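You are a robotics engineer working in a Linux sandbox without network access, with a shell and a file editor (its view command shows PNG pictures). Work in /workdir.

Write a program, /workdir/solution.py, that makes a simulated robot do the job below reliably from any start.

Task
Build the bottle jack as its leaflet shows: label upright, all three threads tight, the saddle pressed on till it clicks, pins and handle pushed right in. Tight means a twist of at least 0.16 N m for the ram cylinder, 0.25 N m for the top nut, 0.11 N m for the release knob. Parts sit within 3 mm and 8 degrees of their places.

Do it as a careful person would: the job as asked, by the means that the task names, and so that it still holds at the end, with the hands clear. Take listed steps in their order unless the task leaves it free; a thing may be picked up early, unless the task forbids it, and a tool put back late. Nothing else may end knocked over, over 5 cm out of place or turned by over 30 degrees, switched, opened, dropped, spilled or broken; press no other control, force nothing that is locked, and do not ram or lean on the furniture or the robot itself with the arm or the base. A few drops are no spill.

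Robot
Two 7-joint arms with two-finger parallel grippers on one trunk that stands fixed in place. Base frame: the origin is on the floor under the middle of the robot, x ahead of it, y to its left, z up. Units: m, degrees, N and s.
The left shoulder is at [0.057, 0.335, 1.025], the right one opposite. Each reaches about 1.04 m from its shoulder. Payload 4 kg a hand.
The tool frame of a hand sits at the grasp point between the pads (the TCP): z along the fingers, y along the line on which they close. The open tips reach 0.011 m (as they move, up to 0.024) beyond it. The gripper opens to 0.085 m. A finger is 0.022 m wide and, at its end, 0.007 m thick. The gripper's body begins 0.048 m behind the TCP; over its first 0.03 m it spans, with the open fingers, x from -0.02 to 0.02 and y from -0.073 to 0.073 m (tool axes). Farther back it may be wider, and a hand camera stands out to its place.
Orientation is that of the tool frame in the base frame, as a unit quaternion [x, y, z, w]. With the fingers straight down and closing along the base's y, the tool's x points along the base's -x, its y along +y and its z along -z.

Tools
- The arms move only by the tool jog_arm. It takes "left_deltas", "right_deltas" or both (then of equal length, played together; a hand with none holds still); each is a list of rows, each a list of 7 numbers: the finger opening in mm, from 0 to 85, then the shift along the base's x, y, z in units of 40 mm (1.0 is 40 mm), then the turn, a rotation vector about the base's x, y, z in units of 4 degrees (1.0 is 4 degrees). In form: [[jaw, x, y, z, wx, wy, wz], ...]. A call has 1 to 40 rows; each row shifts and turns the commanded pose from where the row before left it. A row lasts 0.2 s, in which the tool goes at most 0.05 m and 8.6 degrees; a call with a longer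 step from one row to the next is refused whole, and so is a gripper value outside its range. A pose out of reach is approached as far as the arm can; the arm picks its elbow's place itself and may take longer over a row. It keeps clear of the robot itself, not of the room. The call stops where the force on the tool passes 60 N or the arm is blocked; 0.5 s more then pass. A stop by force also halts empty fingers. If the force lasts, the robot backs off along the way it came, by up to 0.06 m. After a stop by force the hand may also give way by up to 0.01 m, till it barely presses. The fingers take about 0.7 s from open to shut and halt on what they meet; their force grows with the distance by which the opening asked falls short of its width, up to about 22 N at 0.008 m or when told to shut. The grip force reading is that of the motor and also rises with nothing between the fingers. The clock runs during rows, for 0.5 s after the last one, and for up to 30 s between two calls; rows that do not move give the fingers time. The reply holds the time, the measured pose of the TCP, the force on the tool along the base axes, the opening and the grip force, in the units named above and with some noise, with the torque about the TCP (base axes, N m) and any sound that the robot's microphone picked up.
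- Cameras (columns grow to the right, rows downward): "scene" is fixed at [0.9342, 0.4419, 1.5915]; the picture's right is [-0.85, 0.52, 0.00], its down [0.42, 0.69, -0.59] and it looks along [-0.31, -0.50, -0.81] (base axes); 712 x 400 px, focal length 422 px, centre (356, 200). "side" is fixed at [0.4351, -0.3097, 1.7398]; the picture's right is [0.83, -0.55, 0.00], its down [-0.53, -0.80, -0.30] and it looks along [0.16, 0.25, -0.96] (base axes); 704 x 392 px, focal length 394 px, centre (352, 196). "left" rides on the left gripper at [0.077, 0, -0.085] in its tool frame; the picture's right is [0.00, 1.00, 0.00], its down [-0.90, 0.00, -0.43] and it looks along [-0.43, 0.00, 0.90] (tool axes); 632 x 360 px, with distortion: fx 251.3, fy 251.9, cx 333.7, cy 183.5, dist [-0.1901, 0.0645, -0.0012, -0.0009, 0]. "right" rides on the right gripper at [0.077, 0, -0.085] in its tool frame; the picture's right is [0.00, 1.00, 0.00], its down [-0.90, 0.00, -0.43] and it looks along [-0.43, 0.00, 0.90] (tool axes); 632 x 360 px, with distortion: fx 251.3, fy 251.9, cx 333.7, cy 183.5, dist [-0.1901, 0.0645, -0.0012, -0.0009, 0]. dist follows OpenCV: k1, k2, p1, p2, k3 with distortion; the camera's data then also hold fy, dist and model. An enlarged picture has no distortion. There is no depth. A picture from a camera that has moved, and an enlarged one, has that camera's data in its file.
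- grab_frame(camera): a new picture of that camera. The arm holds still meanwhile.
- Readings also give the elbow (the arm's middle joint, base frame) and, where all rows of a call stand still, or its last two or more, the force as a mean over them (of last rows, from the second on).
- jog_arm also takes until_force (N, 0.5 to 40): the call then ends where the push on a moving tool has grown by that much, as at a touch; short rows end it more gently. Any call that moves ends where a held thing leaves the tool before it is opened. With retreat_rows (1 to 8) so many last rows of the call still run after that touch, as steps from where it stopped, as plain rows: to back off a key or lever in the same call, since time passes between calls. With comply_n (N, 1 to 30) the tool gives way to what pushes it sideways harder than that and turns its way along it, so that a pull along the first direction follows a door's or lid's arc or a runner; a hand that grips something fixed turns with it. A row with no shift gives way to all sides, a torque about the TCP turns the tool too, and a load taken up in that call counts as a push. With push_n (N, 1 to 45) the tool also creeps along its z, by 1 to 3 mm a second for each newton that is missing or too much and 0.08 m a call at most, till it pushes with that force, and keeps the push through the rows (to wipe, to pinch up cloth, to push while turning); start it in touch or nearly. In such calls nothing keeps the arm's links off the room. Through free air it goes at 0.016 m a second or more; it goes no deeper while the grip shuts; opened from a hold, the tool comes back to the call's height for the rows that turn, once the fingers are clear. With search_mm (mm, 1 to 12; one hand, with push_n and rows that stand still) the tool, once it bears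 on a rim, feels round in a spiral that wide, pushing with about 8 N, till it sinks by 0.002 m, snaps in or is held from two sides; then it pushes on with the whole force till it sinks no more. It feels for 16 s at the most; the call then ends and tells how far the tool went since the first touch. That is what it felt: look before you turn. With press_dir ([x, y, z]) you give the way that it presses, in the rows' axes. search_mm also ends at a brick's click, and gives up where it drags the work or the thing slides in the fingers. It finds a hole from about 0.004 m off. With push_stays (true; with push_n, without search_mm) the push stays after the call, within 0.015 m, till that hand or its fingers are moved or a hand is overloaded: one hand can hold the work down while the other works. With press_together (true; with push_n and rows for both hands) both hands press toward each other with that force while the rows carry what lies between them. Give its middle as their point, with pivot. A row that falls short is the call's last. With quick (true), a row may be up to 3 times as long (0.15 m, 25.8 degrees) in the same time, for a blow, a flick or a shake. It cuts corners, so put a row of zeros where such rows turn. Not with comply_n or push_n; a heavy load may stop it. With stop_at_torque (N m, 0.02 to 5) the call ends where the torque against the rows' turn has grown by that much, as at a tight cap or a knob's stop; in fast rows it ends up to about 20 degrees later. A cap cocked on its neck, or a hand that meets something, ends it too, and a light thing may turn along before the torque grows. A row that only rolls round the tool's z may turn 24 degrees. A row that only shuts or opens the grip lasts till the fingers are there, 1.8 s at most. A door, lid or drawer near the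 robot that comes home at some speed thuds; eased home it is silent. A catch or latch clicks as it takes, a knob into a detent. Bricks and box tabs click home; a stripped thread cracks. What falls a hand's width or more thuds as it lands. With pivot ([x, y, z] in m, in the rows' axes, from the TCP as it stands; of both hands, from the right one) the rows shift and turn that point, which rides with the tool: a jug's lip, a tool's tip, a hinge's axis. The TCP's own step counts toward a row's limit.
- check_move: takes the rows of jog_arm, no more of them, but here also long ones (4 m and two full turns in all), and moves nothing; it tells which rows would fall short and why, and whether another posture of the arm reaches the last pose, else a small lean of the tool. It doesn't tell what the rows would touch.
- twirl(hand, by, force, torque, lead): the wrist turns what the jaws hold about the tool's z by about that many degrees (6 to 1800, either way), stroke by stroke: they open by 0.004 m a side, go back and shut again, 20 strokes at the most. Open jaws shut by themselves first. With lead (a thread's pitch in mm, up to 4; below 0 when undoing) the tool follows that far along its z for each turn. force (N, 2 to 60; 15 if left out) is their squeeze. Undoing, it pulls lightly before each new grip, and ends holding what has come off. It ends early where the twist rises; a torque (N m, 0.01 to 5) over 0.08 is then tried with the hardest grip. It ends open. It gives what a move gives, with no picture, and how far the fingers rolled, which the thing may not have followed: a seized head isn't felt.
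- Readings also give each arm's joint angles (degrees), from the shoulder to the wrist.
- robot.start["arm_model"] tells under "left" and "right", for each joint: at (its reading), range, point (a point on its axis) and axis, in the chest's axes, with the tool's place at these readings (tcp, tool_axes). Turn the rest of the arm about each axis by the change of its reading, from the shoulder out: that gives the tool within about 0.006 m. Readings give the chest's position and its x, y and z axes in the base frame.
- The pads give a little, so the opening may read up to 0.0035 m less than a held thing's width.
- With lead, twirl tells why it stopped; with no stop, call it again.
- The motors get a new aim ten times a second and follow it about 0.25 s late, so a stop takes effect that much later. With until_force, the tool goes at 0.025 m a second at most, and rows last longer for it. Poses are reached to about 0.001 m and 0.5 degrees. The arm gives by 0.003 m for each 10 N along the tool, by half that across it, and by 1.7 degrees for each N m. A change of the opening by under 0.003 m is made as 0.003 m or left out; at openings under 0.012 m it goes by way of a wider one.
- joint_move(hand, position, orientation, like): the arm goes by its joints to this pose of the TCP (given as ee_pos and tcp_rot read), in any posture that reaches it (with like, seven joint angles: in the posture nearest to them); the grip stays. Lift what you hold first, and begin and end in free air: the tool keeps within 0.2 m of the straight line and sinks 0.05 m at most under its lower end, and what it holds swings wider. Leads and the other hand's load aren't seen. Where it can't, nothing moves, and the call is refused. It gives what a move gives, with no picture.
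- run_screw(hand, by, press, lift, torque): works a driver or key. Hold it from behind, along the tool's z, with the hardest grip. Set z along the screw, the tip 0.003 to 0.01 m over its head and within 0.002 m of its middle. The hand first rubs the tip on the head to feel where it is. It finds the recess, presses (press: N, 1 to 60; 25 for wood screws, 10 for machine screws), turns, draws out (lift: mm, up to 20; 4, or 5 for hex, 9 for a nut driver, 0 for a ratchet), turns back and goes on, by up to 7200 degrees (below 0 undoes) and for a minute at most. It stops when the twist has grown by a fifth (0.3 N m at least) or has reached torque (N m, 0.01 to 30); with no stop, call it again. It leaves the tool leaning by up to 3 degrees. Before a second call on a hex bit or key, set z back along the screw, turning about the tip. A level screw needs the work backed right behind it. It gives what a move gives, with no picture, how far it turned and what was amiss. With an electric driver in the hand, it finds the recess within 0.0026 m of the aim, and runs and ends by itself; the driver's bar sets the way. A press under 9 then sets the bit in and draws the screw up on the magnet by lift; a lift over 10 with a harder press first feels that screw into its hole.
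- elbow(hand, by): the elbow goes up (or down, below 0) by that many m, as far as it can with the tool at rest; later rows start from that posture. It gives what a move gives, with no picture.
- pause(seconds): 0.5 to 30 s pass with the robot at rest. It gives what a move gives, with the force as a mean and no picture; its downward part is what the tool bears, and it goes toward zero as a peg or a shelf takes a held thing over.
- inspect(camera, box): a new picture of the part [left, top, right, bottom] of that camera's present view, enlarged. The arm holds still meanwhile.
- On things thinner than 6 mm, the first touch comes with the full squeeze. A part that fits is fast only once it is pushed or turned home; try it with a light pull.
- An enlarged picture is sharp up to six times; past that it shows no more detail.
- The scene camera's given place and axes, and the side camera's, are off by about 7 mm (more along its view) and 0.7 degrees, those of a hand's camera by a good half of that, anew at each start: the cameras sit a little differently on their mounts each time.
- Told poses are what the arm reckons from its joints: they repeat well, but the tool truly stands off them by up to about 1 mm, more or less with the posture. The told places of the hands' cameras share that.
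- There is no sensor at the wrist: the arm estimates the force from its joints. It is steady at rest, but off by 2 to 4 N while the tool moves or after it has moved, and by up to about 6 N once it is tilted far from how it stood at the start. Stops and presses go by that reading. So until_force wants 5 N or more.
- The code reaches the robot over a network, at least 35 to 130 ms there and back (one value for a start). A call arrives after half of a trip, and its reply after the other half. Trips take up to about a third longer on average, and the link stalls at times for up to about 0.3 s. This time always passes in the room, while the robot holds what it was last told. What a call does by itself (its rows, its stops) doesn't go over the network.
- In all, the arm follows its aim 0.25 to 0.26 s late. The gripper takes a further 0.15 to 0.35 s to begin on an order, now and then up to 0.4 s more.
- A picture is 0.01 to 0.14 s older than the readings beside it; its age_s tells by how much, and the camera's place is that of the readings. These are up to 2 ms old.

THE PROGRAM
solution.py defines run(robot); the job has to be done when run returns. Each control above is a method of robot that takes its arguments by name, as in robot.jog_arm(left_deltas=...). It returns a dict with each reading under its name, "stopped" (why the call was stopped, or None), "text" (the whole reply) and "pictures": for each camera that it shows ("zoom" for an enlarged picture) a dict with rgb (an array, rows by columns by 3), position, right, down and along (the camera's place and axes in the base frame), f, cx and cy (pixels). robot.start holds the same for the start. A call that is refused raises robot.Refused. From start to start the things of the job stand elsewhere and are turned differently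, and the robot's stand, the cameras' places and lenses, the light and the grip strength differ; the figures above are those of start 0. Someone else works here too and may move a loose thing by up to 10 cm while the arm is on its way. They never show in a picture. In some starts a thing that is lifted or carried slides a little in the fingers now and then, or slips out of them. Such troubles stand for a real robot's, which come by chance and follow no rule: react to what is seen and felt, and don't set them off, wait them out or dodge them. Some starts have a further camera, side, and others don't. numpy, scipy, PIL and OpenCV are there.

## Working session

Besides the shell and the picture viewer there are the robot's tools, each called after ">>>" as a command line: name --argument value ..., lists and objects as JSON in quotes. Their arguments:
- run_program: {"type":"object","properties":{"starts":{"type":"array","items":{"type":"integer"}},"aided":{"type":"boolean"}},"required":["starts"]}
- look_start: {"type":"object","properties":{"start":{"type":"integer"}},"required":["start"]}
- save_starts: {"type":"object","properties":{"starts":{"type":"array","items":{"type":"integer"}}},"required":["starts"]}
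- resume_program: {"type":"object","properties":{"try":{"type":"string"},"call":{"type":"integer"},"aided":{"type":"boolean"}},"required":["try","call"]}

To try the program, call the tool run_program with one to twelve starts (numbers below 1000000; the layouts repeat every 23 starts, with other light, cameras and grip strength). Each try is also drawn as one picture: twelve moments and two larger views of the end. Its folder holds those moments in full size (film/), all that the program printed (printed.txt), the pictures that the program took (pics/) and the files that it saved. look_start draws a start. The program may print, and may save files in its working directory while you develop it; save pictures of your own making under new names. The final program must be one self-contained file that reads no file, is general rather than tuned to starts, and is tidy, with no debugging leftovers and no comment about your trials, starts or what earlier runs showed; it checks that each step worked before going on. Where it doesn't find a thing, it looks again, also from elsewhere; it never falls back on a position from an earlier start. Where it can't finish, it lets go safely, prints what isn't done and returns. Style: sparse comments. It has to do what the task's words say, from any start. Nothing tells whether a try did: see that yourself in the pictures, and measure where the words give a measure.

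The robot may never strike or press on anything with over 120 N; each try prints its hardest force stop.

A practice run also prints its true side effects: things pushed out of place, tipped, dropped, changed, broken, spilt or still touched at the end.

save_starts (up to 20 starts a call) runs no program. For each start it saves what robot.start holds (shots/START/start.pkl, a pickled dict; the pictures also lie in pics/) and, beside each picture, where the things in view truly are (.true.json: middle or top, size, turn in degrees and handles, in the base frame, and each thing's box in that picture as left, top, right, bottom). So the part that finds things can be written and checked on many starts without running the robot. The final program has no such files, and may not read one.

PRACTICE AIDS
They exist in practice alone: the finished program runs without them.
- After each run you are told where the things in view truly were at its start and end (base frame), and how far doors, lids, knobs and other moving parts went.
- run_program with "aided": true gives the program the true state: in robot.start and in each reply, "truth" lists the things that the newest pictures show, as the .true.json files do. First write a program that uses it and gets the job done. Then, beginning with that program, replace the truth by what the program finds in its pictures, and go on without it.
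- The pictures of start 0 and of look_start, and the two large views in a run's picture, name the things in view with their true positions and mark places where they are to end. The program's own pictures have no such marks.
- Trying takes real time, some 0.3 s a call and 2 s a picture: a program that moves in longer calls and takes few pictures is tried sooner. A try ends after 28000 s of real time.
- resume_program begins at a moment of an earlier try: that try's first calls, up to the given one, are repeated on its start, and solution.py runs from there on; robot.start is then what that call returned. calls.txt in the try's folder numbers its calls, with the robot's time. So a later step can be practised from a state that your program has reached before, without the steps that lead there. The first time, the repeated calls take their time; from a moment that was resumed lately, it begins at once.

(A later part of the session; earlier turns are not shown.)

```bash
cd /workdir && cat src/60_job.py
```

```text
# ---------------------------------------------------------------- the job

LOOKOUTS = [(0.50, 0.22, 1.17), (0.60, 0.21, 1.08), (0.44, 0.30, 1.10), (0.56, 0.30, 1.13)]
NUDGES = [(0, 0), (1, 0), (-1, 0), (0, 0), (0, 1), (0, -1), (2, 0), (-2, 0), (0, 2), (0, -2)]
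Thread = namedtuple("Thread", "lead torque grips stroke")
THREADS = {"release knob": Thread(1.25, 0.19, (twists(25, 15), (28, 208)), 75),
           "ram cylinder": Thread(1.5, 0.28, (twists(31.8, 92), ROUND), 0),
           "top nut": Thread(1.5, 0.38, (twists(44, 13.5), range(0, 360, 60)), 0)}
Push = namedtuple("Push", "forces floor opening tilts sweep", defaults=(1.8, 0, (0, 15, -15, 30), 0))
LEVEL_PUSH = Push((10, 10, 14), 0.8, tilts=(45, 60, 75))
PUSHES = {"O-ring": Push((25, 35, 40), 6.5, 44, (0, 3, -3)), "wiper ring": Push((12, 20, 28), 1.8, 28, (0, 3, -3), 90),
          "saddle": Push((48, 48), -np.inf), "post pin": LEVEL_PUSH, "plunger pin": LEVEL_PUSH, "handle": LEVEL_PUSH}


class Job:
    def __init__(self, robot):
        self.arms = [Arm(robot, name) for name in ("left", "right")]
        self.arms[0].partner, self.arms[1].partner = self.arms[::-1]
        self.bench, self.surveys = Bench(), 0

    # ---- getting about

    def swing(self, arm, postures, T):
        solids = self.bench.obstacles() + arm.partner.bulk(arm.partner.q)
        for escape in (Z, Z - X, Z - X):
            route = find_route(arm, postures, solids)
            if route:
                for via in route[:-1]:
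                    arm.swing(via)
                return arm.swing(route[-1], T)
            arm.move(shift(escape * 30 * MM) @ arm.aim, 8, 12)
        raise Trouble(f"there is no clear way for the {arm.name} arm")

    def park(self, arm):
        if np.abs(arm.q - arm.home).max() > 3:
            self.swing(arm, [arm.home], arm.park)

    def travel(self, arm, postures, T):
        self.park(arm.partner)
        self.swing(arm, postures, T)

    def approach(self, stance):
        arm, opening = stance.arm, stance.hold.width + stance.hold.gap
        if opening < arm.opening - 3:
            arm.grip(opening)
        self.travel(arm, stance.postures[:, 0], stance.tool @ mm(z=-BACK))
        if abs(opening - arm.opening) > 3:
            arm.grip(opening)

    def close_in(self, arm, tool):
        arm.engaged = True
        legs = [(tool @ mm(z=-BACK + 10), 10), (tool @ mm(z=-7), 5), (tool, 2)]
        if not arm.glide(legs, 9) and apart(arm.T, tool)[0] > 2.5 * MM:
            raise Trouble(f"the {arm.name} hand met something on its way in")

    def let_go(self, arm):
        part, arm.load = arm.load, None
        part.T = arm.T @ arm.held
        arm.grip(arm.hold.width + arm.hold.gap * 0.7)
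        self.withdraw(arm)

    def withdraw(self, arm):
        arm.glide([(arm.aim @ mm(z=-8), 3), (arm.aim @ mm(z=-BACK), 10)], None)
        arm.engaged = False

    def survey(self, due):
        """Looks over the table, from one place after another, till the base and the part that is due are found."""
        for needed in [LIKELY] * len(LOOKOUTS) + [FAINT] * 2:
            x, y, z = LOOKOUTS[self.surveys % len(LOOKOUTS)]
            self.surveys += 1
            for arm in sorted(self.arms, key=lambda arm: arm.side * arm.T[1, 3]):
                T = upright((x, y * arm.side, z), X)
                self.swing(arm, arm.linkage.easiest(T), T)
                arm.grip(85)
            self.bench.survey(self.arms, due, needed)
            if self.bench.base.T is not None and due.T is not None:
                return
        raise Stuck(f"the {due.name if self.bench.base.T is not None else 'base'} is nowhere to be seen")

    # ---- carrying

    def starts(self, part):
        poses = [part.T] + [part.reversed()] * part.either_end
        solids, level = self.bench.obstacles(part), self.bench.level(part.centre)
        out = Z * 28 * MM
        if part.fitted:
            place = self.bench.base.T @ part.goal
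            out = place[:3, 2] * (part.clear + HOVER) * MM - (part.centre - apply(place, part.shape.centre))
        leans = [turn(Y, a, part.middle) for a in ((0, 12, -12) if part.shape is LEVER else (0,))]
        return [Site(part, T, out, level, solids, lean=lean) for T in poses for lean in leans]

    def goals(self, part, grips=None):
        place, solids = self.bench.base.T @ part.goal, self.bench.obstacles(part)
        return [Site(part, place @ mm(z=short), place[:3, 2] * (part.clear + HOVER - short) * MM, TABLE, solids, 1.5 * k,
                     pos(place @ mm(z=part.clear)), grips) for k, short in enumerate(part.shorts)]

    def stops(self, part, grips=None, count=10, drop=0):
        solids, sites, level = self.bench.obstacles(part), [], TABLE - drop * MM
        for (x, y), (k, (rest, span)) in product(self.bench.free_spots(part, count), enumerate(part.rests)):
            for yaw in range(0, span or (360 if len(part.spins) == 1 else 1), 30):
                T = shift(x, y, TABLE) @ turn(Z, yaw) @ rest
                if clearance(apply(T, part.shape.hull[::4]), solids, 0.02).min() > 0.015:
                    sites.append(Site(part, T, Z * 25 * MM, level, solids, 3 + 2 * bool(k), grips=grips))
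        return sites

    def plan(self, part):
        starts, goals = self.starts(part), self.goals(part)
        move = first_move(starts, [], goals, self.arms)
        if not move or move.total > 7:
            move = first_move(starts, self.stops(part), goals, self.arms) or move
        return move or first_move(starts, self.stops(part, drop=7), goals, self.arms)

    def take(self, part, site, stance):
        """Picks the part up, unless a close look shows that the plan has to be made anew."""
        arm, hold = stance.arm, stance.hold
        self.approach(stance)
        part.T = site.T @ inv(site.lean)
        self.bench.spot(arm, part)
        tool = part.T @ site.lean @ inv(site.T) @ stance.tool
        distance, turned = apart(tool, stance.tool)
        if distance > 7 * MM or turned > 7:
            return False
        try:
            self.close_in(arm, tool @ hold.dip)
            self.squeeze(arm, part, hold)
        except Trouble:
            part.grips.shun(hold)
            raise
        arm.held = shift(pos(inv(arm.T) @ tool) * (1, 0, 1)) @ inv(stance.tool) @ site.T
        arm.load, arm.hold = part, hold
        part.vanish(part.T)
        part.offered = True
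        arm.glide([(shift(unit(site.out) * 5 * MM) @ tool, 1.5), (shift(site.out) @ tool, 6)], None)
        arm.engaged = False
        return True

    def squeeze(self, arm, part, hold):
        arm.grip(0)
        if not max(hold.width - 3.5, 1.5) < arm.opening < hold.width + 2.5:
            if arm.opening < 2 and not part.soft:
                part.misses.append(part.centre)
            arm.grip(hold.width + hold.gap)
            raise Trouble(f"the fingers did not close on the {part.name}")

    def present_grips(self, arm):
        hold = arm.hold._replace(T=inv(arm.held), spot=apply(inv(arm.held), Z * 0.017))
        return Grips([hold], arm.load.spins)

    def set_down(self, arm, site, stance):
        part, held, wanted = arm.load, arm.held, stance.tool @ arm.held
        self.travel(arm, stance.postures[:, -1], stance.look)
        self.bench.spot_load(arm, arm.shoot_load(Z * 15 * MM))
        if arm.slid_from(held):
            return self.set_aside(arm)
        wanted = shift(apply(site.T - wanted, part.shape.centre)) @ wanted
        tool = wanted @ inv(arm.held)
        arm.engaged = True
        arm.glide([(mm(z=15) @ tool, 6), (mm(z=5) @ tool, 3), (mm(z=-0.5) @ tool, 1.2)], 7)
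        self.let_go(arm)
        part.T = wanted

    def set_aside(self, arm):
        """Puts the held part on a free spot of the table."""
        for count, drop in ((10, 0), (30, 4), (30, 12)):
            sites = self.stops(arm.load, self.present_grips(arm), count, drop)
            for site in sorted(sites, key=lambda site: site.toll + site.estimate(arm).min()):
                stance = site.best([arm])
                if stance.cost < np.inf:
                    return self.set_down(arm, site, stance)
        raise Trouble(f"there is no room to put the {arm.load.name} down")

    def offer_anew(self, arm):
        """Finds another way into the jack for a part that has slid in the fingers."""
        site = min(self.goals(arm.load, self.present_grips(arm)), key=lambda site: site.toll + site.best([arm]).cost)
        stance = site.best([arm])
        return self.insert(arm, site, stance) if stance.cost < np.inf else self.set_aside(arm)

    def insert(self, arm, site, stance):
        """Leads the held part into its place, with small shifts where it catches, and lets go of it."""
        part, bench, held = arm.load, self.bench, arm.held
        place = bench.base.T @ part.goal
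        short = (inv(place) @ site.T)[2, 3] / MM
        spin = turn(Z, yaw_of(inv(place) @ stance.tool @ arm.held))
        unsure = turn(Z, 0 if part.shape is LEVER else yaw_of(inv(place) @ stance.tool @ MOUNT @ turn(Y, -90)))
        depth = 0 if part.shape is CYLINDER else short
        wall = apply(inv(arm.held), Z * tip_reach(4) * MM - X * 11 * MM)
        side = unit(wall * (1, 1, 0)) * MM
        cocked = shift(-1.2 * side) @ turn(np.cross(side, Z), 10, wall) if part.shape is WIPER else EYE
        self.travel(arm, stance.postures[:, -1], stance.look)
        for tries, nudge in enumerate(NUDGES):
            if not bench.spot_load(arm, arm.shoot_load(place[:3, 2] * 15 * MM)):
                return self.set_aside(arm)
            if arm.slid_from(held):
                return self.offer_anew(arm)
            place = bench.spot_place(arm) @ mm(*(unsure[:2, :2] @ nudge * part.play))

            def tool(height):
                return place @ mm(z=height) @ spin @ cocked @ inv(arm.held)

            def remaining():
                return (inv(place) @ arm.T @ arm.held)[2, 3] / MM
            room = gaps(hand_points(round(arm.opening), False), tool(short)[None], bench.obstacles(), MM)[0]
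            if room < -(2.5 + 3 * part.soft) * MM:
                return self.set_aside(arm)
            heights = [(part.clear + HOVER - 3, 8), (part.entry + 3, 5), (part.entry - 5, 1.2), (depth + 5, 4), (depth, 1.2)]
            arm.engaged = True
            arm.glide([(tool(max(height, depth)), step) for height, step in heights], 7)
            if part.shape is WIPER:
                arm.move(shift((place @ spin)[:3, :3] @ side * 2.8) @ arm.aim, 1)
            on_ring = part.shape is TANK and 1.5 < remaining() < part.entry + 4
            if on_ring:
                arm.bear(-Z, 15, remaining() - 1)
            left = remaining()
            wrong_end = part.shape is CYLINDER and left < short / 2
            inside = not wrong_end and left < short + np.clip((part.entry - short) / 2, 2.5, 4) or on_ring and tries > 1
            if not inside and not wrong_end and left < part.entry - 1:
                inside = not arm.move(tool(left + 4), 1, 7)
            if inside:
                self.let_go(arm)
                part.T, part.fitted = place @ part.sag @ mm(z=min(left, part.drop)) @ spin, True
                return
            arm.glide([(tool(min(left + 5, part.clear)), 2), (tool(part.clear + HOVER), 6), (stance.look, 8)], None)
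            arm.engaged = False
            if wrong_end:
                arm.held, part.either_end = arm.held @ turn(Y, 180, CYLINDER.centre), False
                return self.set_aside(arm)
        raise Trouble(f"the {part.name} does not go in")

    def bring(self, part):
        for _ in range(8):
            if part.T is None:
                self.survey(part)
            if part.fitted:
                return
            self.carry(part)
        raise Trouble(f"the {part.name} did not get to its place")

    def carry(self, part):
        move = self.plan(part)
        if not move:
            self.nudge(part)
        elif self.take(part, move.start, move.pick):
            put = self.set_down if move.end.target is None else self.insert
            put(move.pick.arm, move.end, move.place)

    def nudge(self, part):
        """Pushes a loose part that cannot be taken where it lies."""
        stances = () if part.fitted else (site.best(self.arms) for site in shoves(part, self.bench))
        stance = next((stance for stance in stances if stance.cost < np.inf), None)
        if not stance:
            raise Trouble(f"there is no way to take the {part.name} to its place")
        arm = stance.arm
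        self.approach(stance)
        self.close_in(arm, stance.tool)
        arm.move(stance.look, 4, 9)
        part.vanish(shift(pos(arm.T) - pos(stance.tool)) @ part.T)
        arm.move(blend(arm.aim, stance.tool, 0.1), 4)
        self.withdraw(arm)

    # ---- working on a part that is in

    def stand_at(self, part, T, grips, sweep=0):
        """Takes a hand to the jack, ready to work on the part at T, and gives the arm and the tool's pose there."""
        before = self.bench.base.T
        stance = Site(part, T, np.zeros(3), TABLE, self.bench.obstacles(part), grips=grips, sweep=sweep).best(self.arms)
        if stance.cost == np.inf:
            raise Trouble(f"no hand can get at the {part.name}")
        self.approach(stance)
        self.bench.spot_base(stance.arm)
        return stance.arm, self.bench.base.T @ inv(before) @ stance.tool

    def measure(self, part, arm, around):
        self.bench.spot_base(arm)
        height = self.bench.height(part, arm, around)
        return self.miss(part) if height is None else height

    def miss(self, part):
        part.vanish(part.T)
        raise Trouble(f"the {part.name} is not on the jack")

    def screw(self, part):
        thread, place = THREADS[part.name], self.bench.base.T @ part.goal
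        spin = yaw_of(inv(place) @ part.T) if part.shape is NUT else 0
        arm, tool = self.stand_at(part, place @ mm(z=part.drop) @ turn(Z, spin), Grips(*thread.grips), thread.stroke)
        before = self.measure(part, arm, (0, part.drop, part.drop + 4))
        self.close_in(arm, tool)
        rolled, tight = 0, 0
        while tight < 2:
            if rolled > 2400:
                raise Trouble(f"the {part.name} does not get tight")
            if thread.stroke and rolled:
                arm.grip(thread.grips[0][0].width + 10)
                arm.move(shift(z=max(arm.T[2, 3] - tool[2, 3], -part.drop * MM)) @ tool)
            arm.order("twirl", None, hand=arm.name, by=thread.stroke or 720, force=15, torque=thread.torque, lead=thread.lead)
            rolled += arm.rolled()
            tight = tight + 1 if "torque asked for" in arm.text else 0
            if "nothing" in arm.text:
                raise Trouble(f"the fingers missed the {part.name}")
        arm.grip(thread.grips[0][0].width + 10)
        self.withdraw(arm)
        arm.move(tool @ mm(z=-BACK))
        if self.measure(part, arm, (0, part.drop)) > max(2, before - part.drop / 2):
            raise Trouble(f"the {part.name} is not screwed down")

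    def press(self, part, push, force):
        """Pushes the part down its axis with the fingertips and gives the arm and the height at which they stopped."""
        top, place = part.shape.at[:, 2].max() / MM, self.bench.base.T @ part.goal
        axis, above = place[:3, 2], max((inv(place) @ part.T)[2, 3] / MM, part.soft * part.shorts[0]) + 6
        line = part.T if part.shape is HANDLE else frame(pos(place), part.T[:3, 1], axis)
        start = shift(axis * above * MM - axis * (axis @ (pos(line) - pos(place)))) @ line
        arm, tool = self.stand_at(part, start, Grips(pokes(top, push.tilts, push.opening)), push.sweep)
        self.close_in(arm, tool)
        for over in (tool @ turn(Z, a) for a in sorted({0, push.sweep})):
            arm.move(over)
            arm.move(shift(-axis * (above + 2.5) * MM) @ over, 1, 6)
            reached = above + axis @ (pos(arm.T) - pos(tool)) / MM
            if force and reached > push.floor:
                reached -= arm.bear(-axis, force, reached - push.floor)
            arm.move(over, 4)
        self.withdraw(arm)
        return arm, reached

    def click(self, part):
        push = PUSHES[part.name]
        for force in push.forces:
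            arm, reached = self.press(part, push, force)
            if arm.clicked:
                break
        if min(reached, self.measure(part, arm, (0, 4))) > 2:
            self.refit(part, "did not click")

    def push_home(self, part):
        push = PUSHES.get(part.name, Push((0, 12, 20)))
        for force in push.forces:
            arm, reached = self.press(part, push, force)
            height = self.measure(part, arm, range(0, 17 if part.soft else 9, 4))
            seen_home = height < 2 and (push is LEVEL_PUSH or part.shape is O_RING)
            if seen_home or reached < push.floor + 0.2 and push is not LEVEL_PUSH:
                return
        self.refit(part, "does not go right in")

    def refit(self, part, fault):
        """Takes a part that sits badly out and puts it in anew."""
        self.carry(part)
        raise Trouble(f"the {part.name} {fault}")

    def behold(self, arm, part):
        """Looks at a standing part from the robot's side; gives the picture and how high the part stands."""
        heading = unit(X - 0.6 * arm.side * Y)
        T = upright(part.centre + 0.16 * (Z - heading), heading) @ turn(Y, -25)
        self.travel(arm, arm.linkage.easiest(T), T)
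        arm.grip(85)
        height = self.measure(part, arm, (0, 4, 8))
        view = arm.shoot(apply(part.T, part.shape.hull))
        seen = fit(part.shape, part.T, [view], lying(part, part.T), self.bench.solids(part)).T
        view.T = shift(pos(part.T) - pos(seen)) @ view.T
        return view, height, pos(part.T)

    def settle_tank(self, part):
        """Turns the label to the front and pushes the tank down on its O-ring."""
        for tries, force in enumerate((28, 28, 35, 42, 45)):
            views, heights, places = zip(*(self.behold(arm, part) for arm in self.arms))
            views[0].T = shift(places[1] - places[0]) @ views[0].T
            part.T, sure = label_pose(part.T, views, self.bench.solids(part))
            if part.T[2, 2] < 0:
                self.refit(part, "was upside down")
            off, high = yaw_of(inv(self.bench.base.T) @ part.T), np.mean(heights) > 1.2 + 0.3 * tries
            if sure and abs(off) < 4 and not high:
                return
            by, firm = np.clip(off, -100, 100), high and abs(off) < 30
            arm, tool = self.stand_at(part, part.T, Grips(twists(55.6, 58 if firm else 86, 14)), int(by))
            self.close_in(arm, tool)
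            arm.grip(0)
            arm.move(tool @ turn(Z, by))
            if firm:
                arm.bear(-Z, force)
            arm.grip(68)
            self.withdraw(arm)
            part.T = part.T @ turn(Z, -by)
        self.refit(part, "does not sit right")

    def finish(self, part):
        if part.name in THREADS:
            self.screw(part)
        elif part.shape is TANK:
            self.settle_tank(part)
        elif part.soft:
            self.push_home(part)
        else:
            arm = min(self.arms, key=lambda arm: norm(pos(arm.T) - part.centre))
            height = self.measure(part, arm, sorted({0, part.drop, *part.shorts, part.entry / 2}))
            if part.shape is RAM and part.T[2, 2] < 0:
                self.refit(part, "was upside down")
            elif part.shape is SADDLE:
                self.click(part)
            elif height > 3.5 or part.name in PUSHES:
                self.push_home(part)
        part.T = self.bench.home(part)

    # ---- the whole

    def beyond_reach(self, T):
        """By how much the jack's axis is too far away for a hand to stand upright over it."""
        return min(norm((pos(T) - arm.linkage.shoulder)[:2]) for arm in self.arms) - 0.686

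    def draw_base_in(self):
        bench, base = self.bench, self.bench.base
        others, hull = bench.obstacles(base), apply(base.T, BASE.hull[::2])
        ways = pos(bench.origin) - pos(base.T) + np.array(list(product(range(-40, 1, 4), range(-40, 41, 4), [0]))) * MM
        ways = [way for way in ways * (1, 1, 0) if apart(shift(way) @ base.T, bench.origin)[0] < 0.042]
        way = max(ways, key=lambda way: clearance(np.r_[hull + way, hull + way / 2], others, 0.012).min() - norm(way) / 8
                  - 5 * max(self.beyond_reach(shift(way) @ base.T) + 3 * MM, 0))
        holds = pinches(66, 12, mm(z=24), bites=(3, 5), sides=(0,), tilts=range(-30, 31, 15))
        arm, tool = self.stand_at(Part("base", BASE, [], None, EYE, 0, middle=(0, 0, 24)), base.T, Grips(holds))
        self.close_in(arm, tool)
        arm.grip(0)
        start = pos(arm.T)
        for _ in range(4):
            arm.move(shift((start + way - pos(arm.T)) * (1, 1, 0)) @ arm.aim, 3)
        bench.put(base, shift((pos(arm.T) - start) * (1, 1, 0)) @ base.T)
        arm.move(shift((pos(arm.T) - start) * (1, 1, 0)) @ tool, 3)
        arm.grip(78)
        self.withdraw(arm)
        bench.spot_base(arm)

    def recover(self):
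        """Frees the hands: puts down what they hold and backs them out of the work."""
        for arm in self.arms:
            if arm.load:
                if arm.engaged:
                    arm.move(mm(z=25) @ arm.aim, 4, 15)
                self.set_aside(arm)
            elif arm.engaged:
                if arm.jaw == 0 and arm.opening > 2:
                    arm.grip(arm.opening + 9)
                self.withdraw(arm)

    def install(self, part):
        for attempt in range(8):
            try:
                self.recover()
                if attempt or part.T is None:
                    self.survey(part)
                for _ in range(2):
                    if self.beyond_reach(self.bench.base.T) > 0 and not any(other.fitted for other in self.bench.parts):
                        self.draw_base_in()
                self.bring(part)
                return self.finish(part)
            except Trouble as trouble:
                print(f"{part.name}: {trouble}")
        raise Stuck(f"the {part.name} could not be fitted")

    def prepare(self):
        for arm in self.arms:
            for height in (1120, 1160, 1200):
                arm.move(mm(z=height - arm.T[2, 3] / MM) @ arm.aim, 30)
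                if arm.calibrate():
                    break

    def leave(self):
        """Lets go of everything and takes the hands away."""
        with suppress(Trouble):
            self.recover()
        for arm in self.arms:
            with suppress(Trouble):
                if arm.load:
                    arm.move(shift(z=TABLE - arm.T[2, 3]) @ arm.aim, 5, 7)
                    self.let_go(arm)
        for arm in self.arms:
            try:
                self.park(arm)
            except Trouble:
                arm.move(mm(z=100) @ arm.aim, 10, 15)

    def run(self):
        steps = list(self.bench.parts)
        try:
            self.prepare()
            while steps:
                self.install(steps[0])
                steps.pop(0)
        except (Stuck, Trouble) as reason:
            print(f"Stopped because {reason}. Not done:", ", ".join(part.name for part in steps))
        self.leave()


def run(robot):
    Job(robot).run()
```

```bash
cd /workdir && cat src/45_bench.py
```

```text
# ---------------------------------------------------------------- finding things

LOW, HIGH = (0.3, -0.58), (0.96, 0.48)
SURE, LIKELY, FAINT = 0.55, 0.42, 0.36


def lying(thing, T, askew=False, rise=0.25):
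    return slack(shift(apply(T, thing.shape.centre)), *(((4, 4, 3), 6) if askew else ((4, 4, rise), (0.3, 0.3, 5))))


def levelled(T):
    return shift(*T[:2, 3], TABLE) @ turn(Z, yaw_of(T))


def nearest_fit(thing, starts, view, give, others, further=()):
    """The best fit from several starts; the first of them is preferred, the further ones are a last resort."""
    best = fit(thing.shape, starts[0], [view], give, others)
    for poses, spreads, enough, margin in ((starts, FINE, 0.65, 0.02), (further, COARSE, SURE, 0.12)):
        if best.score < enough:
            fits = [fit(thing.shape, T, [view], give, others, spreads) for T in poses]
            best = max([best, *fits], key=lambda f: f.score + margin * (f is best))
    return best


def label_pose(T, views, others):
    """The tank's pose with its label toward -x and upright, and whether an end of the label was in sight."""
    degrees, heights = np.arange(0, 360, 2), np.arange(23.5, 77)
    normals = circle(1, 0, len(degrees))
    points = apply(T, (28 * normals + heights[:, None, None] * Z) * MM).reshape(-1, 3)
    yellow = np.zeros(len(points))
    for view in views:
        facing = (unit(view.eye - points) * np.tile(normals @ T[:3, :3].T, (len(heights), 1))).sum(1) > 0.2
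        shows = facing & view.inside(view.project(points)[0]) & ~hidden(points, view.eye, [*view.screens, *others])
        r, g, b = ((view.colours(points) + 10) / view.white).T
        yellow += shows * ((g - b > 0.25 * r) * 1.0 - ((g < 0.65 * r) & (g - b < 0.15 * r)))
    windows = np.sign(yellow).reshape(len(heights), -1) @ (abs(wrap(degrees[:, None] - degrees)) < 63)
    votes = windows[6:-6].mean(0)
    likely = votes > votes.max() - 1.2
    middle = np.degrees(np.angle(np.exp(1j * np.radians(degrees[likely])).sum()))
    upright = (windows[-3:] - windows[:3]).mean(0)[votes.argmax()] > -15
    T = T @ turn(Z, middle + 180)
    return T if upright else T @ turn(X, 180, TANK.centre), likely.sum() < 6 and votes.max() > 6


def socket_pose(T, view, others):
    """The ram's pose, turned end for end if the end in sight is not the one expected."""
    ends = [T, T @ turn(Y, 180, RAM.centre)]
    for k, face in enumerate(end @ mm(z=149) for end in ends):
        if unit(view.eye - pos(face)) @ face[:3, 2] > 0.35:
            found = fit(SOCKET, face, [view], slack(face, 1, 0.5), others, FINE)
            if found.length > 25 * MM and not 0.06 < found.score < 0.3:
                return ends[k if found.score > 0.06 else 1 - k]
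    return T


class Bench:
    """What is known of the things on the bench. A thing's T is None while it is held or lost."""

    def __init__(self):
        self.things = {thing.name: thing for thing in catalogue()}
        self.fixtures = [thing for thing in self.things.values() if not isinstance(thing, Part)]
        self.parts = [thing for thing in self.things.values() if isinstance(thing, Part)]
        self.base, self.origin = self.things["base"], None

    def solids(self, *without):
        return [s for thing in self.things.values() if thing not in without for s in thing.solids]

    def obstacles(self, *without):
        return self.solids(*without) + [s.moved(self.origin) for s in ROOM if self.origin is not None]

    def level(self, point):
        """The height of the top that lies under this point."""
        slabs = [thing.solids[0] for thing in self.fixtures if thing.T is not None]
        return max([s.high[2] for s in slabs if (abs(s.local(point)) < s.size)[:2].all()], default=TABLE)

    def put(self, thing, T):
        if thing is self.base and thing.T is not None:
            for part in self.parts:
                if part.fitted:
                    part.T = T @ inv(thing.T) @ part.T
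        thing.T = T

    def inland(self, points):
        """How far the points are from the table's front edge."""
        return apply(inv(self.origin), points)[..., 0] - FRONT * MM

    def gap(self, thing, T):
        """How far the thing at T is from touching anything; well below zero where it cannot be."""
        hull, centre = apply(T, thing.shape.hull), apply(T, thing.shape.centre)
        if self.inland(centre) < 0 or clearance(apply(inv(self.origin), [centre]), ROOM, MM)[0] < 0:
            return -1
        twins = [other for other in self.parts if other is not thing and other.shape is thing.shape and other.T is not None]
        return min(clearance(hull, [*self.solids(thing), EASEL.moved(self.origin)], 0.02).min(), hull[:, 2].min() - TABLE,
                   *(2 * norm(other.centre - centre) - 0.025 for other in twins))

    def appraise(self, thing, T, views, spreads, by_colour=False, askew=False):
        """Fits the thing in each view by itself and scores the mean pose by its edges, its colour and past misses."""
        others = self.solids(thing)
        if askew:
            T = fit(thing.shape, T, views, lying(thing, T, True), others, spreads[:3]).T
        fits = [fit(thing.shape, T, [view], lying(thing, T), others, spreads) for view in views]
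        weights = np.array([f.length for f in fits]) + 1e-9
        score = np.average([f.score for f in fits], weights=weights)
        trust = weights * np.array([f.score + 0.01 for f in fits]) ** 4
        T = blend(fits[0].T, fits[-1].T, trust[-1] / trust.sum())
        if by_colour or thing.soft:
            score *= thing.tinge(np.mean(sum((view.tinted(thing, f.T, others) for f, view in zip(fits, views)), []) or [0]))
        if askew:
            score *= np.clip(1.2 - abs(self.gap(thing, T)) / (15 * MM), 0, 1)
        return Fit(T, score * thing.discount(T), weights.sum())

    def claim(self, thing, mosaics):
        for view in mosaics:
            view.claim(thing.shape, self.appraise(thing, thing.T, [view], (2, 1)).T, self.solids(thing))

    def stays(self, thing, mosaics):
        """Whether the thing plainly is where it was last seen, or that place is out of sight."""
        if thing.T is None:
            return False
        found = self.appraise(thing, thing.T, mosaics, (3, 1.6, 0.9), askew=thing.askew)
        if found.score < 0.5 or norm(apply(found.T, thing.shape.centre) - thing.centre) > 5 * MM:
            return found.length < 4 * thing.shape.radius
        self.claim(thing, mosaics)
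        return True

    def identify(self, thing, candidates, mosaics, arms, needed, by_colour=False, askew=False):
        """Takes the candidate that enlarged pictures bear out best, if one is good enough, and gives its score."""
        fits = [self.appraise(thing, T, mosaics, (3, 1.6, 0.9), by_colour, askew) for T in candidates]
        best = None
        for rough in sorted(fits, key=lambda f: -f.score)[:4]:
            if rough.score < 0.25 or best and best.score > rough.score - 0.05:
                break
            views = mosaics if thing in self.fixtures else [arm.shoot(apply(rough.T, thing.shape.hull), 6) for arm in arms]
            found = rough if thing in self.fixtures else self.appraise(thing, rough.T, views, (2, 1, 0.6, 0.4), by_colour, askew)
            if found.score > (best.score if best else max(needed, thing.bar)):
                best, seen = found, views
        if not best:
            return 0
        T = label_pose(best.T, seen, self.solids(thing))[0] if thing.shape is TANK else best.T
        self.put(thing, levelled(T) if thing in self.fixtures else T)
        thing.askew = askew
        self.claim(thing, mosaics)
        return best.score

    def revisit(self, part, mosaics, arms):
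        """Looks for a part where it lay last and in its seat."""
        board, seat = self.things[part.seat[0]].T, part.seat[1]
        places = ([] if part.T is None or part.askew else [part.T]) + ([] if board is None else [board @ seat])
        if not self.identify(part, places, mosaics, arms, LIKELY) and part.T is not None:
            part.vanish()

    def resting(self, thing, mosaics, rest=0, level=TABLE):
        """Candidates for a thing that lies in one of its rests on a top at that level."""
        pose, span = thing.rests[rest]
        found = list(islice(hunt(thing, [(shift(z=level) @ pose, span)], mosaics, LOW, HIGH), 40))
        if thing in self.fixtures:
            return [T @ turn(Z, a, thing.shape.centre) for T in found[:3] for a in (0, 180)]
        found = [T for T in found if abs(self.level(apply(T, thing.shape.centre)) - level) < 3 * MM]
        return [T for T in found if self.gap(thing, T) > -5 * MM][:8]

    def leaning(self, part, near, mosaics):
        """Candidates for a part that is propped on something, near a point and up to 50 mm over it."""
        leans = [(shift(z=near[2] + 25 * MM) @ T, span) for T, span in part.leans]
        found = hunt(part, leans, mosaics, near[:2] - 0.085, near[:2] + 0.085, np.arange(-25, 26, 5) * MM)
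        return list(islice((T for T in found if -6 * MM < self.gap(part, T) < 5 * MM), 16))

    def search(self, part, mosaics, arms, needed):
        """Looks for a part in every way that it can lie."""
        ways = product(range(len(part.rests)), (TABLE, TABLE + 18 * MM))
        resting = [T for rest, level in ways for T in self.resting(part, mosaics, rest, level)]
        leaning = [] if part.last is None else self.leaning(part, np.r_[part.last[:2], TABLE], mosaics)
        if part.soft and part.offered:
            leaning += self.leaning(part, pos(self.base.T @ part.goal), mosaics)
        score = self.identify(part, resting, mosaics, arms, needed, True)
        self.identify(part, leaning, mosaics, arms, max(score, needed) + 0.04, True, True)

    def survey(self, arms, due, needed):
        """Looks over the table from where the hands are; due is the part that may have dropped into its place."""
        mosaics = [arm.overlook(LOW, HIGH) for arm in arms]
        for thing in self.fixtures:
            if not self.stays(thing, mosaics):
                self.identify(thing, self.resting(thing, mosaics), mosaics, arms, LIKELY, True)
        if self.base.T is None:
            return
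        self.origin = self.base.T if self.origin is None else self.origin
        for part in self.parts:
            if part.fitted:
                self.claim(part, mosaics)
            elif part is due or not self.stays(part, mosaics):
                self.revisit(part, mosaics, arms)
        place = self.base.T @ due.goal @ due.sag
        if due.T is None and due.offered and not due.soft:
            due.fitted = self.identify(due, [place @ mm(z=due.drop)], mosaics, arms, SURE) > 0
        missing = sorted((part for part in self.parts if part.T is None), key=lambda part: -part.shape.radius)
        for part in missing:
            if part.last is None:
                self.identify(part, self.resting(part, mosaics), mosaics, arms, SURE, True)
        for part in missing:
            if part.T is None:
                self.search(part, mosaics, arms, needed if part is due else LIKELY)
        if due.offered and due.soft and due.T is not None:
            due.fitted = norm((due.centre - pos(place))[:2]) < 4 * MM and abs(due.T[2, 2]) > 0.93
        elif due.offered and due.soft:
            due.T = place
            due.fitted = any(self.height(due, arm, range(0, 17, 4), 0.75) is not None for arm in arms)
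            due.T = due.T if due.fitted else None

    def spot(self, arm, thing):
        """Measures a lying thing from close by."""
        view = arm.shoot(apply(thing.T, thing.shape.hull), 14)
        starts = [mm(x, y) @ thing.T for x, y in product((0, -3, 3), repeat=2)]
        starts += [thing.T @ turn(Z, a) for a in (20, 40) if thing.shape is NUT]
        give, others = lying(thing, thing.T, thing.askew, 1.5), self.solids(thing)
        found = nearest_fit(thing, starts, view, give, others)
        if thing.shape is LEVER:
            over = nearest_fit(thing, [T @ turn(Y, 180, LEVER.centre) for T in starts], view, give, others)
            found = max(found, over, key=lambda f: f.length * (f.score - 0.3) + 10 * MM * (f is found))
        off_colour = thing.soft and np.mean(view.tinted(thing, found.T, []) or [1]) < 0.25
        if found.score < thing.bar * thing.discount(thing.T) or off_colour:
            thing.misses.append(thing.centre)
            thing.vanish()
            raise Trouble(f"the {thing.name} is not where it was seen")
        thing.T = socket_pose(found.T, view, others) if thing.shape is RAM else found.T

    def fit_base(self, arm, others):
        view = arm.shoot(apply(self.base.T, BASE.hull))
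        flat = levelled(self.base.T)
        starts = [shift(way) @ flat for way in (0 * Z, *circle(4 * MM, 0, 4))]
        further = [shift(way) @ flat for way in (*circle(10 * MM, 0, 6), *circle(20 * MM, 0, 10))]
        give = slack(flat @ mm(0, -34, 20), (2, 2, 0.5), (0.2, 0.2, 2))
        return nearest_fit(self.base, starts, view, give, [*self.solids(self.base), *others], further)

    def spot_base(self, arm, others=()):
        """Measures the base anew; where this hand sees little of it, the other one has to see it in its place."""
        def unmoved(found):
            return found.score > 0.33 and apart(found.T, self.base.T)[0] < 5 * MM
        found = self.fit_base(arm, others)
        if found.score > LIKELY:
            moved = apart(found.T, self.base.T)[0] > 8 * MM
            self.put(self.base, found.T)
            if moved:
                self.spot_base(arm, others)
        elif found.length > 60 * MM and not unmoved(found):
            if not unmoved(self.fit_base(arm.partner, [*others, *arm.fingers(), *arm.bulk(arm.q)[:2]])):
                raise Trouble("the base is not where it was seen")

    def spot_load(self, arm, view):
        """Measures how the held part sits in the fingers, where it may have slid or swung."""
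        part, T = arm.load, arm.T @ arm.held
        if part.soft:
            pinch = arm.T @ mm(-10, 0, tip_reach(4) - 1)
            found = fit(part.shape, T, [view], slack(pinch, (1, 0.3, 1), (2.5, 2.5, 2.5)), (), (2.5, *FINE))
            arm.held = inv(arm.T) @ (found.T if found.score > FAINT else T)
            return True
        pinch = arm.T @ mm(z=tip_reach(arm.opening) - 7)
        found = fit(part.shape, T, [view], slack(pinch, (0.8, 0.3, 0.4), (0.4, 0.8, 0.4)), (), FINE)
        if found.score < 0.65:
            starts = [mm(z=-down) @ turn(arm.T[:3, 1], swing, pos(pinch)) @ T for down in (0, 3, 6, 10) for swing in (0, -7, 7)]
            loose = nearest_fit(part, starts, view, slack(pinch, (4, 0.4, 4), (0.6, 8, 1)), ())
            found = loose if loose.score > found.score + 0.07 else found
        if found.score > 0.25:
            arm.held = inv(arm.T) @ found.T
        return found.score > 0.25

    def spot_place(self, arm):
        """Measures where the held part is to go on the jack."""
        part = arm.load
        into, load = self.things[part.into], part.shape.placed(arm.T @ arm.held)
        self.spot_base(arm, load)
        mouth = apply(self.base.T @ part.goal @ mm(z=part.entry), circle(0.035, 0, 8))
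        view = arm.shoot(mouth, 12)
        give = slack(shift(mouth.mean(0)), (1, 1, 0.3), (0.3, 0.3, 0.3 if into is self.base else 1))
        if into.shape is LEVER:
            into.T = self.base.T @ into.goal
            give = slack(into.T, (0.7, 0.7, 0.25), (0.25, 0.5, 2))
        found = fit(into.shape, into.T, [view], give, self.solids(into) + load, (2, *FINE))
        seen = found.T if found.score > LIKELY else into.T
        if into.shape is LEVER:
            return seen @ inv(into.goal) @ part.goal
        return shift(apply(seen @ inv(into.T), mouth.mean(0)) - mouth.mean(0)) @ self.base.T @ part.goal

    def home(self, part):
        """The pose of a fitted part once it is right in."""
        place = self.base.T @ part.goal @ part.sag
        return frame(pos(place), part.T[:3, 1], place[:3, 2])

    def height(self, part, arm, around, black=0.6):
        """How many mm short of its place a fitted part is, looked for at these heights; None if it is not there."""
        place = self.home(part)
        view = arm.shoot(apply(place @ mm(z=np.mean(around)), part.shape.hull), 14)
        starts, others = [place @ mm(z=z) for z in around], self.solids(part)
        if part.soft:
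            fits = [Fit(T, np.mean(view.tinted(part, T, others, black) or [0]), 0) for T in starts]
        else:
            give = slack(place, (0.6, 0.6, 6), (1, 1, 15 if part.shape is NUT else 2))
            if part.shape is HANDLE:
                give = slack(place, (0.8, 0.8, 6), (5, 5, 1))
            fits = [fit(part.shape, T, [view], give, others, COARSE[part.shape is not HANDLE:]) for T in starts]
        found = max(fits, key=lambda f: f.score)
        if found.score < FAINT:
            return None
        part.T = socket_pose(found.T, view, others) if part.shape is RAM else found.T
        return (inv(place) @ found.T)[2, 3] / MM

    def free_spots(self, part, count):
        """Spots on the table, some way apart, with the most room round them."""
        grid = apply(self.origin, np.array(list(product(range(-215, 140, 20), range(-400, 330, 20), [12]))) * MM)
        space = np.minimum(clearance(grid, self.obstacles(part), 0.1), self.inland(grid))
        worth = space - 0.15 * np.hypot(grid[:, 0] - 0.5, grid[:, 1])
        spots = []
        for i in np.argsort(-worth):
            if len(spots) < count and space[i] > 0.035 and all(norm(grid[i, :2] - other) > 0.05 for other in spots):
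                spots.append(grid[i, :2])
        return spots
```

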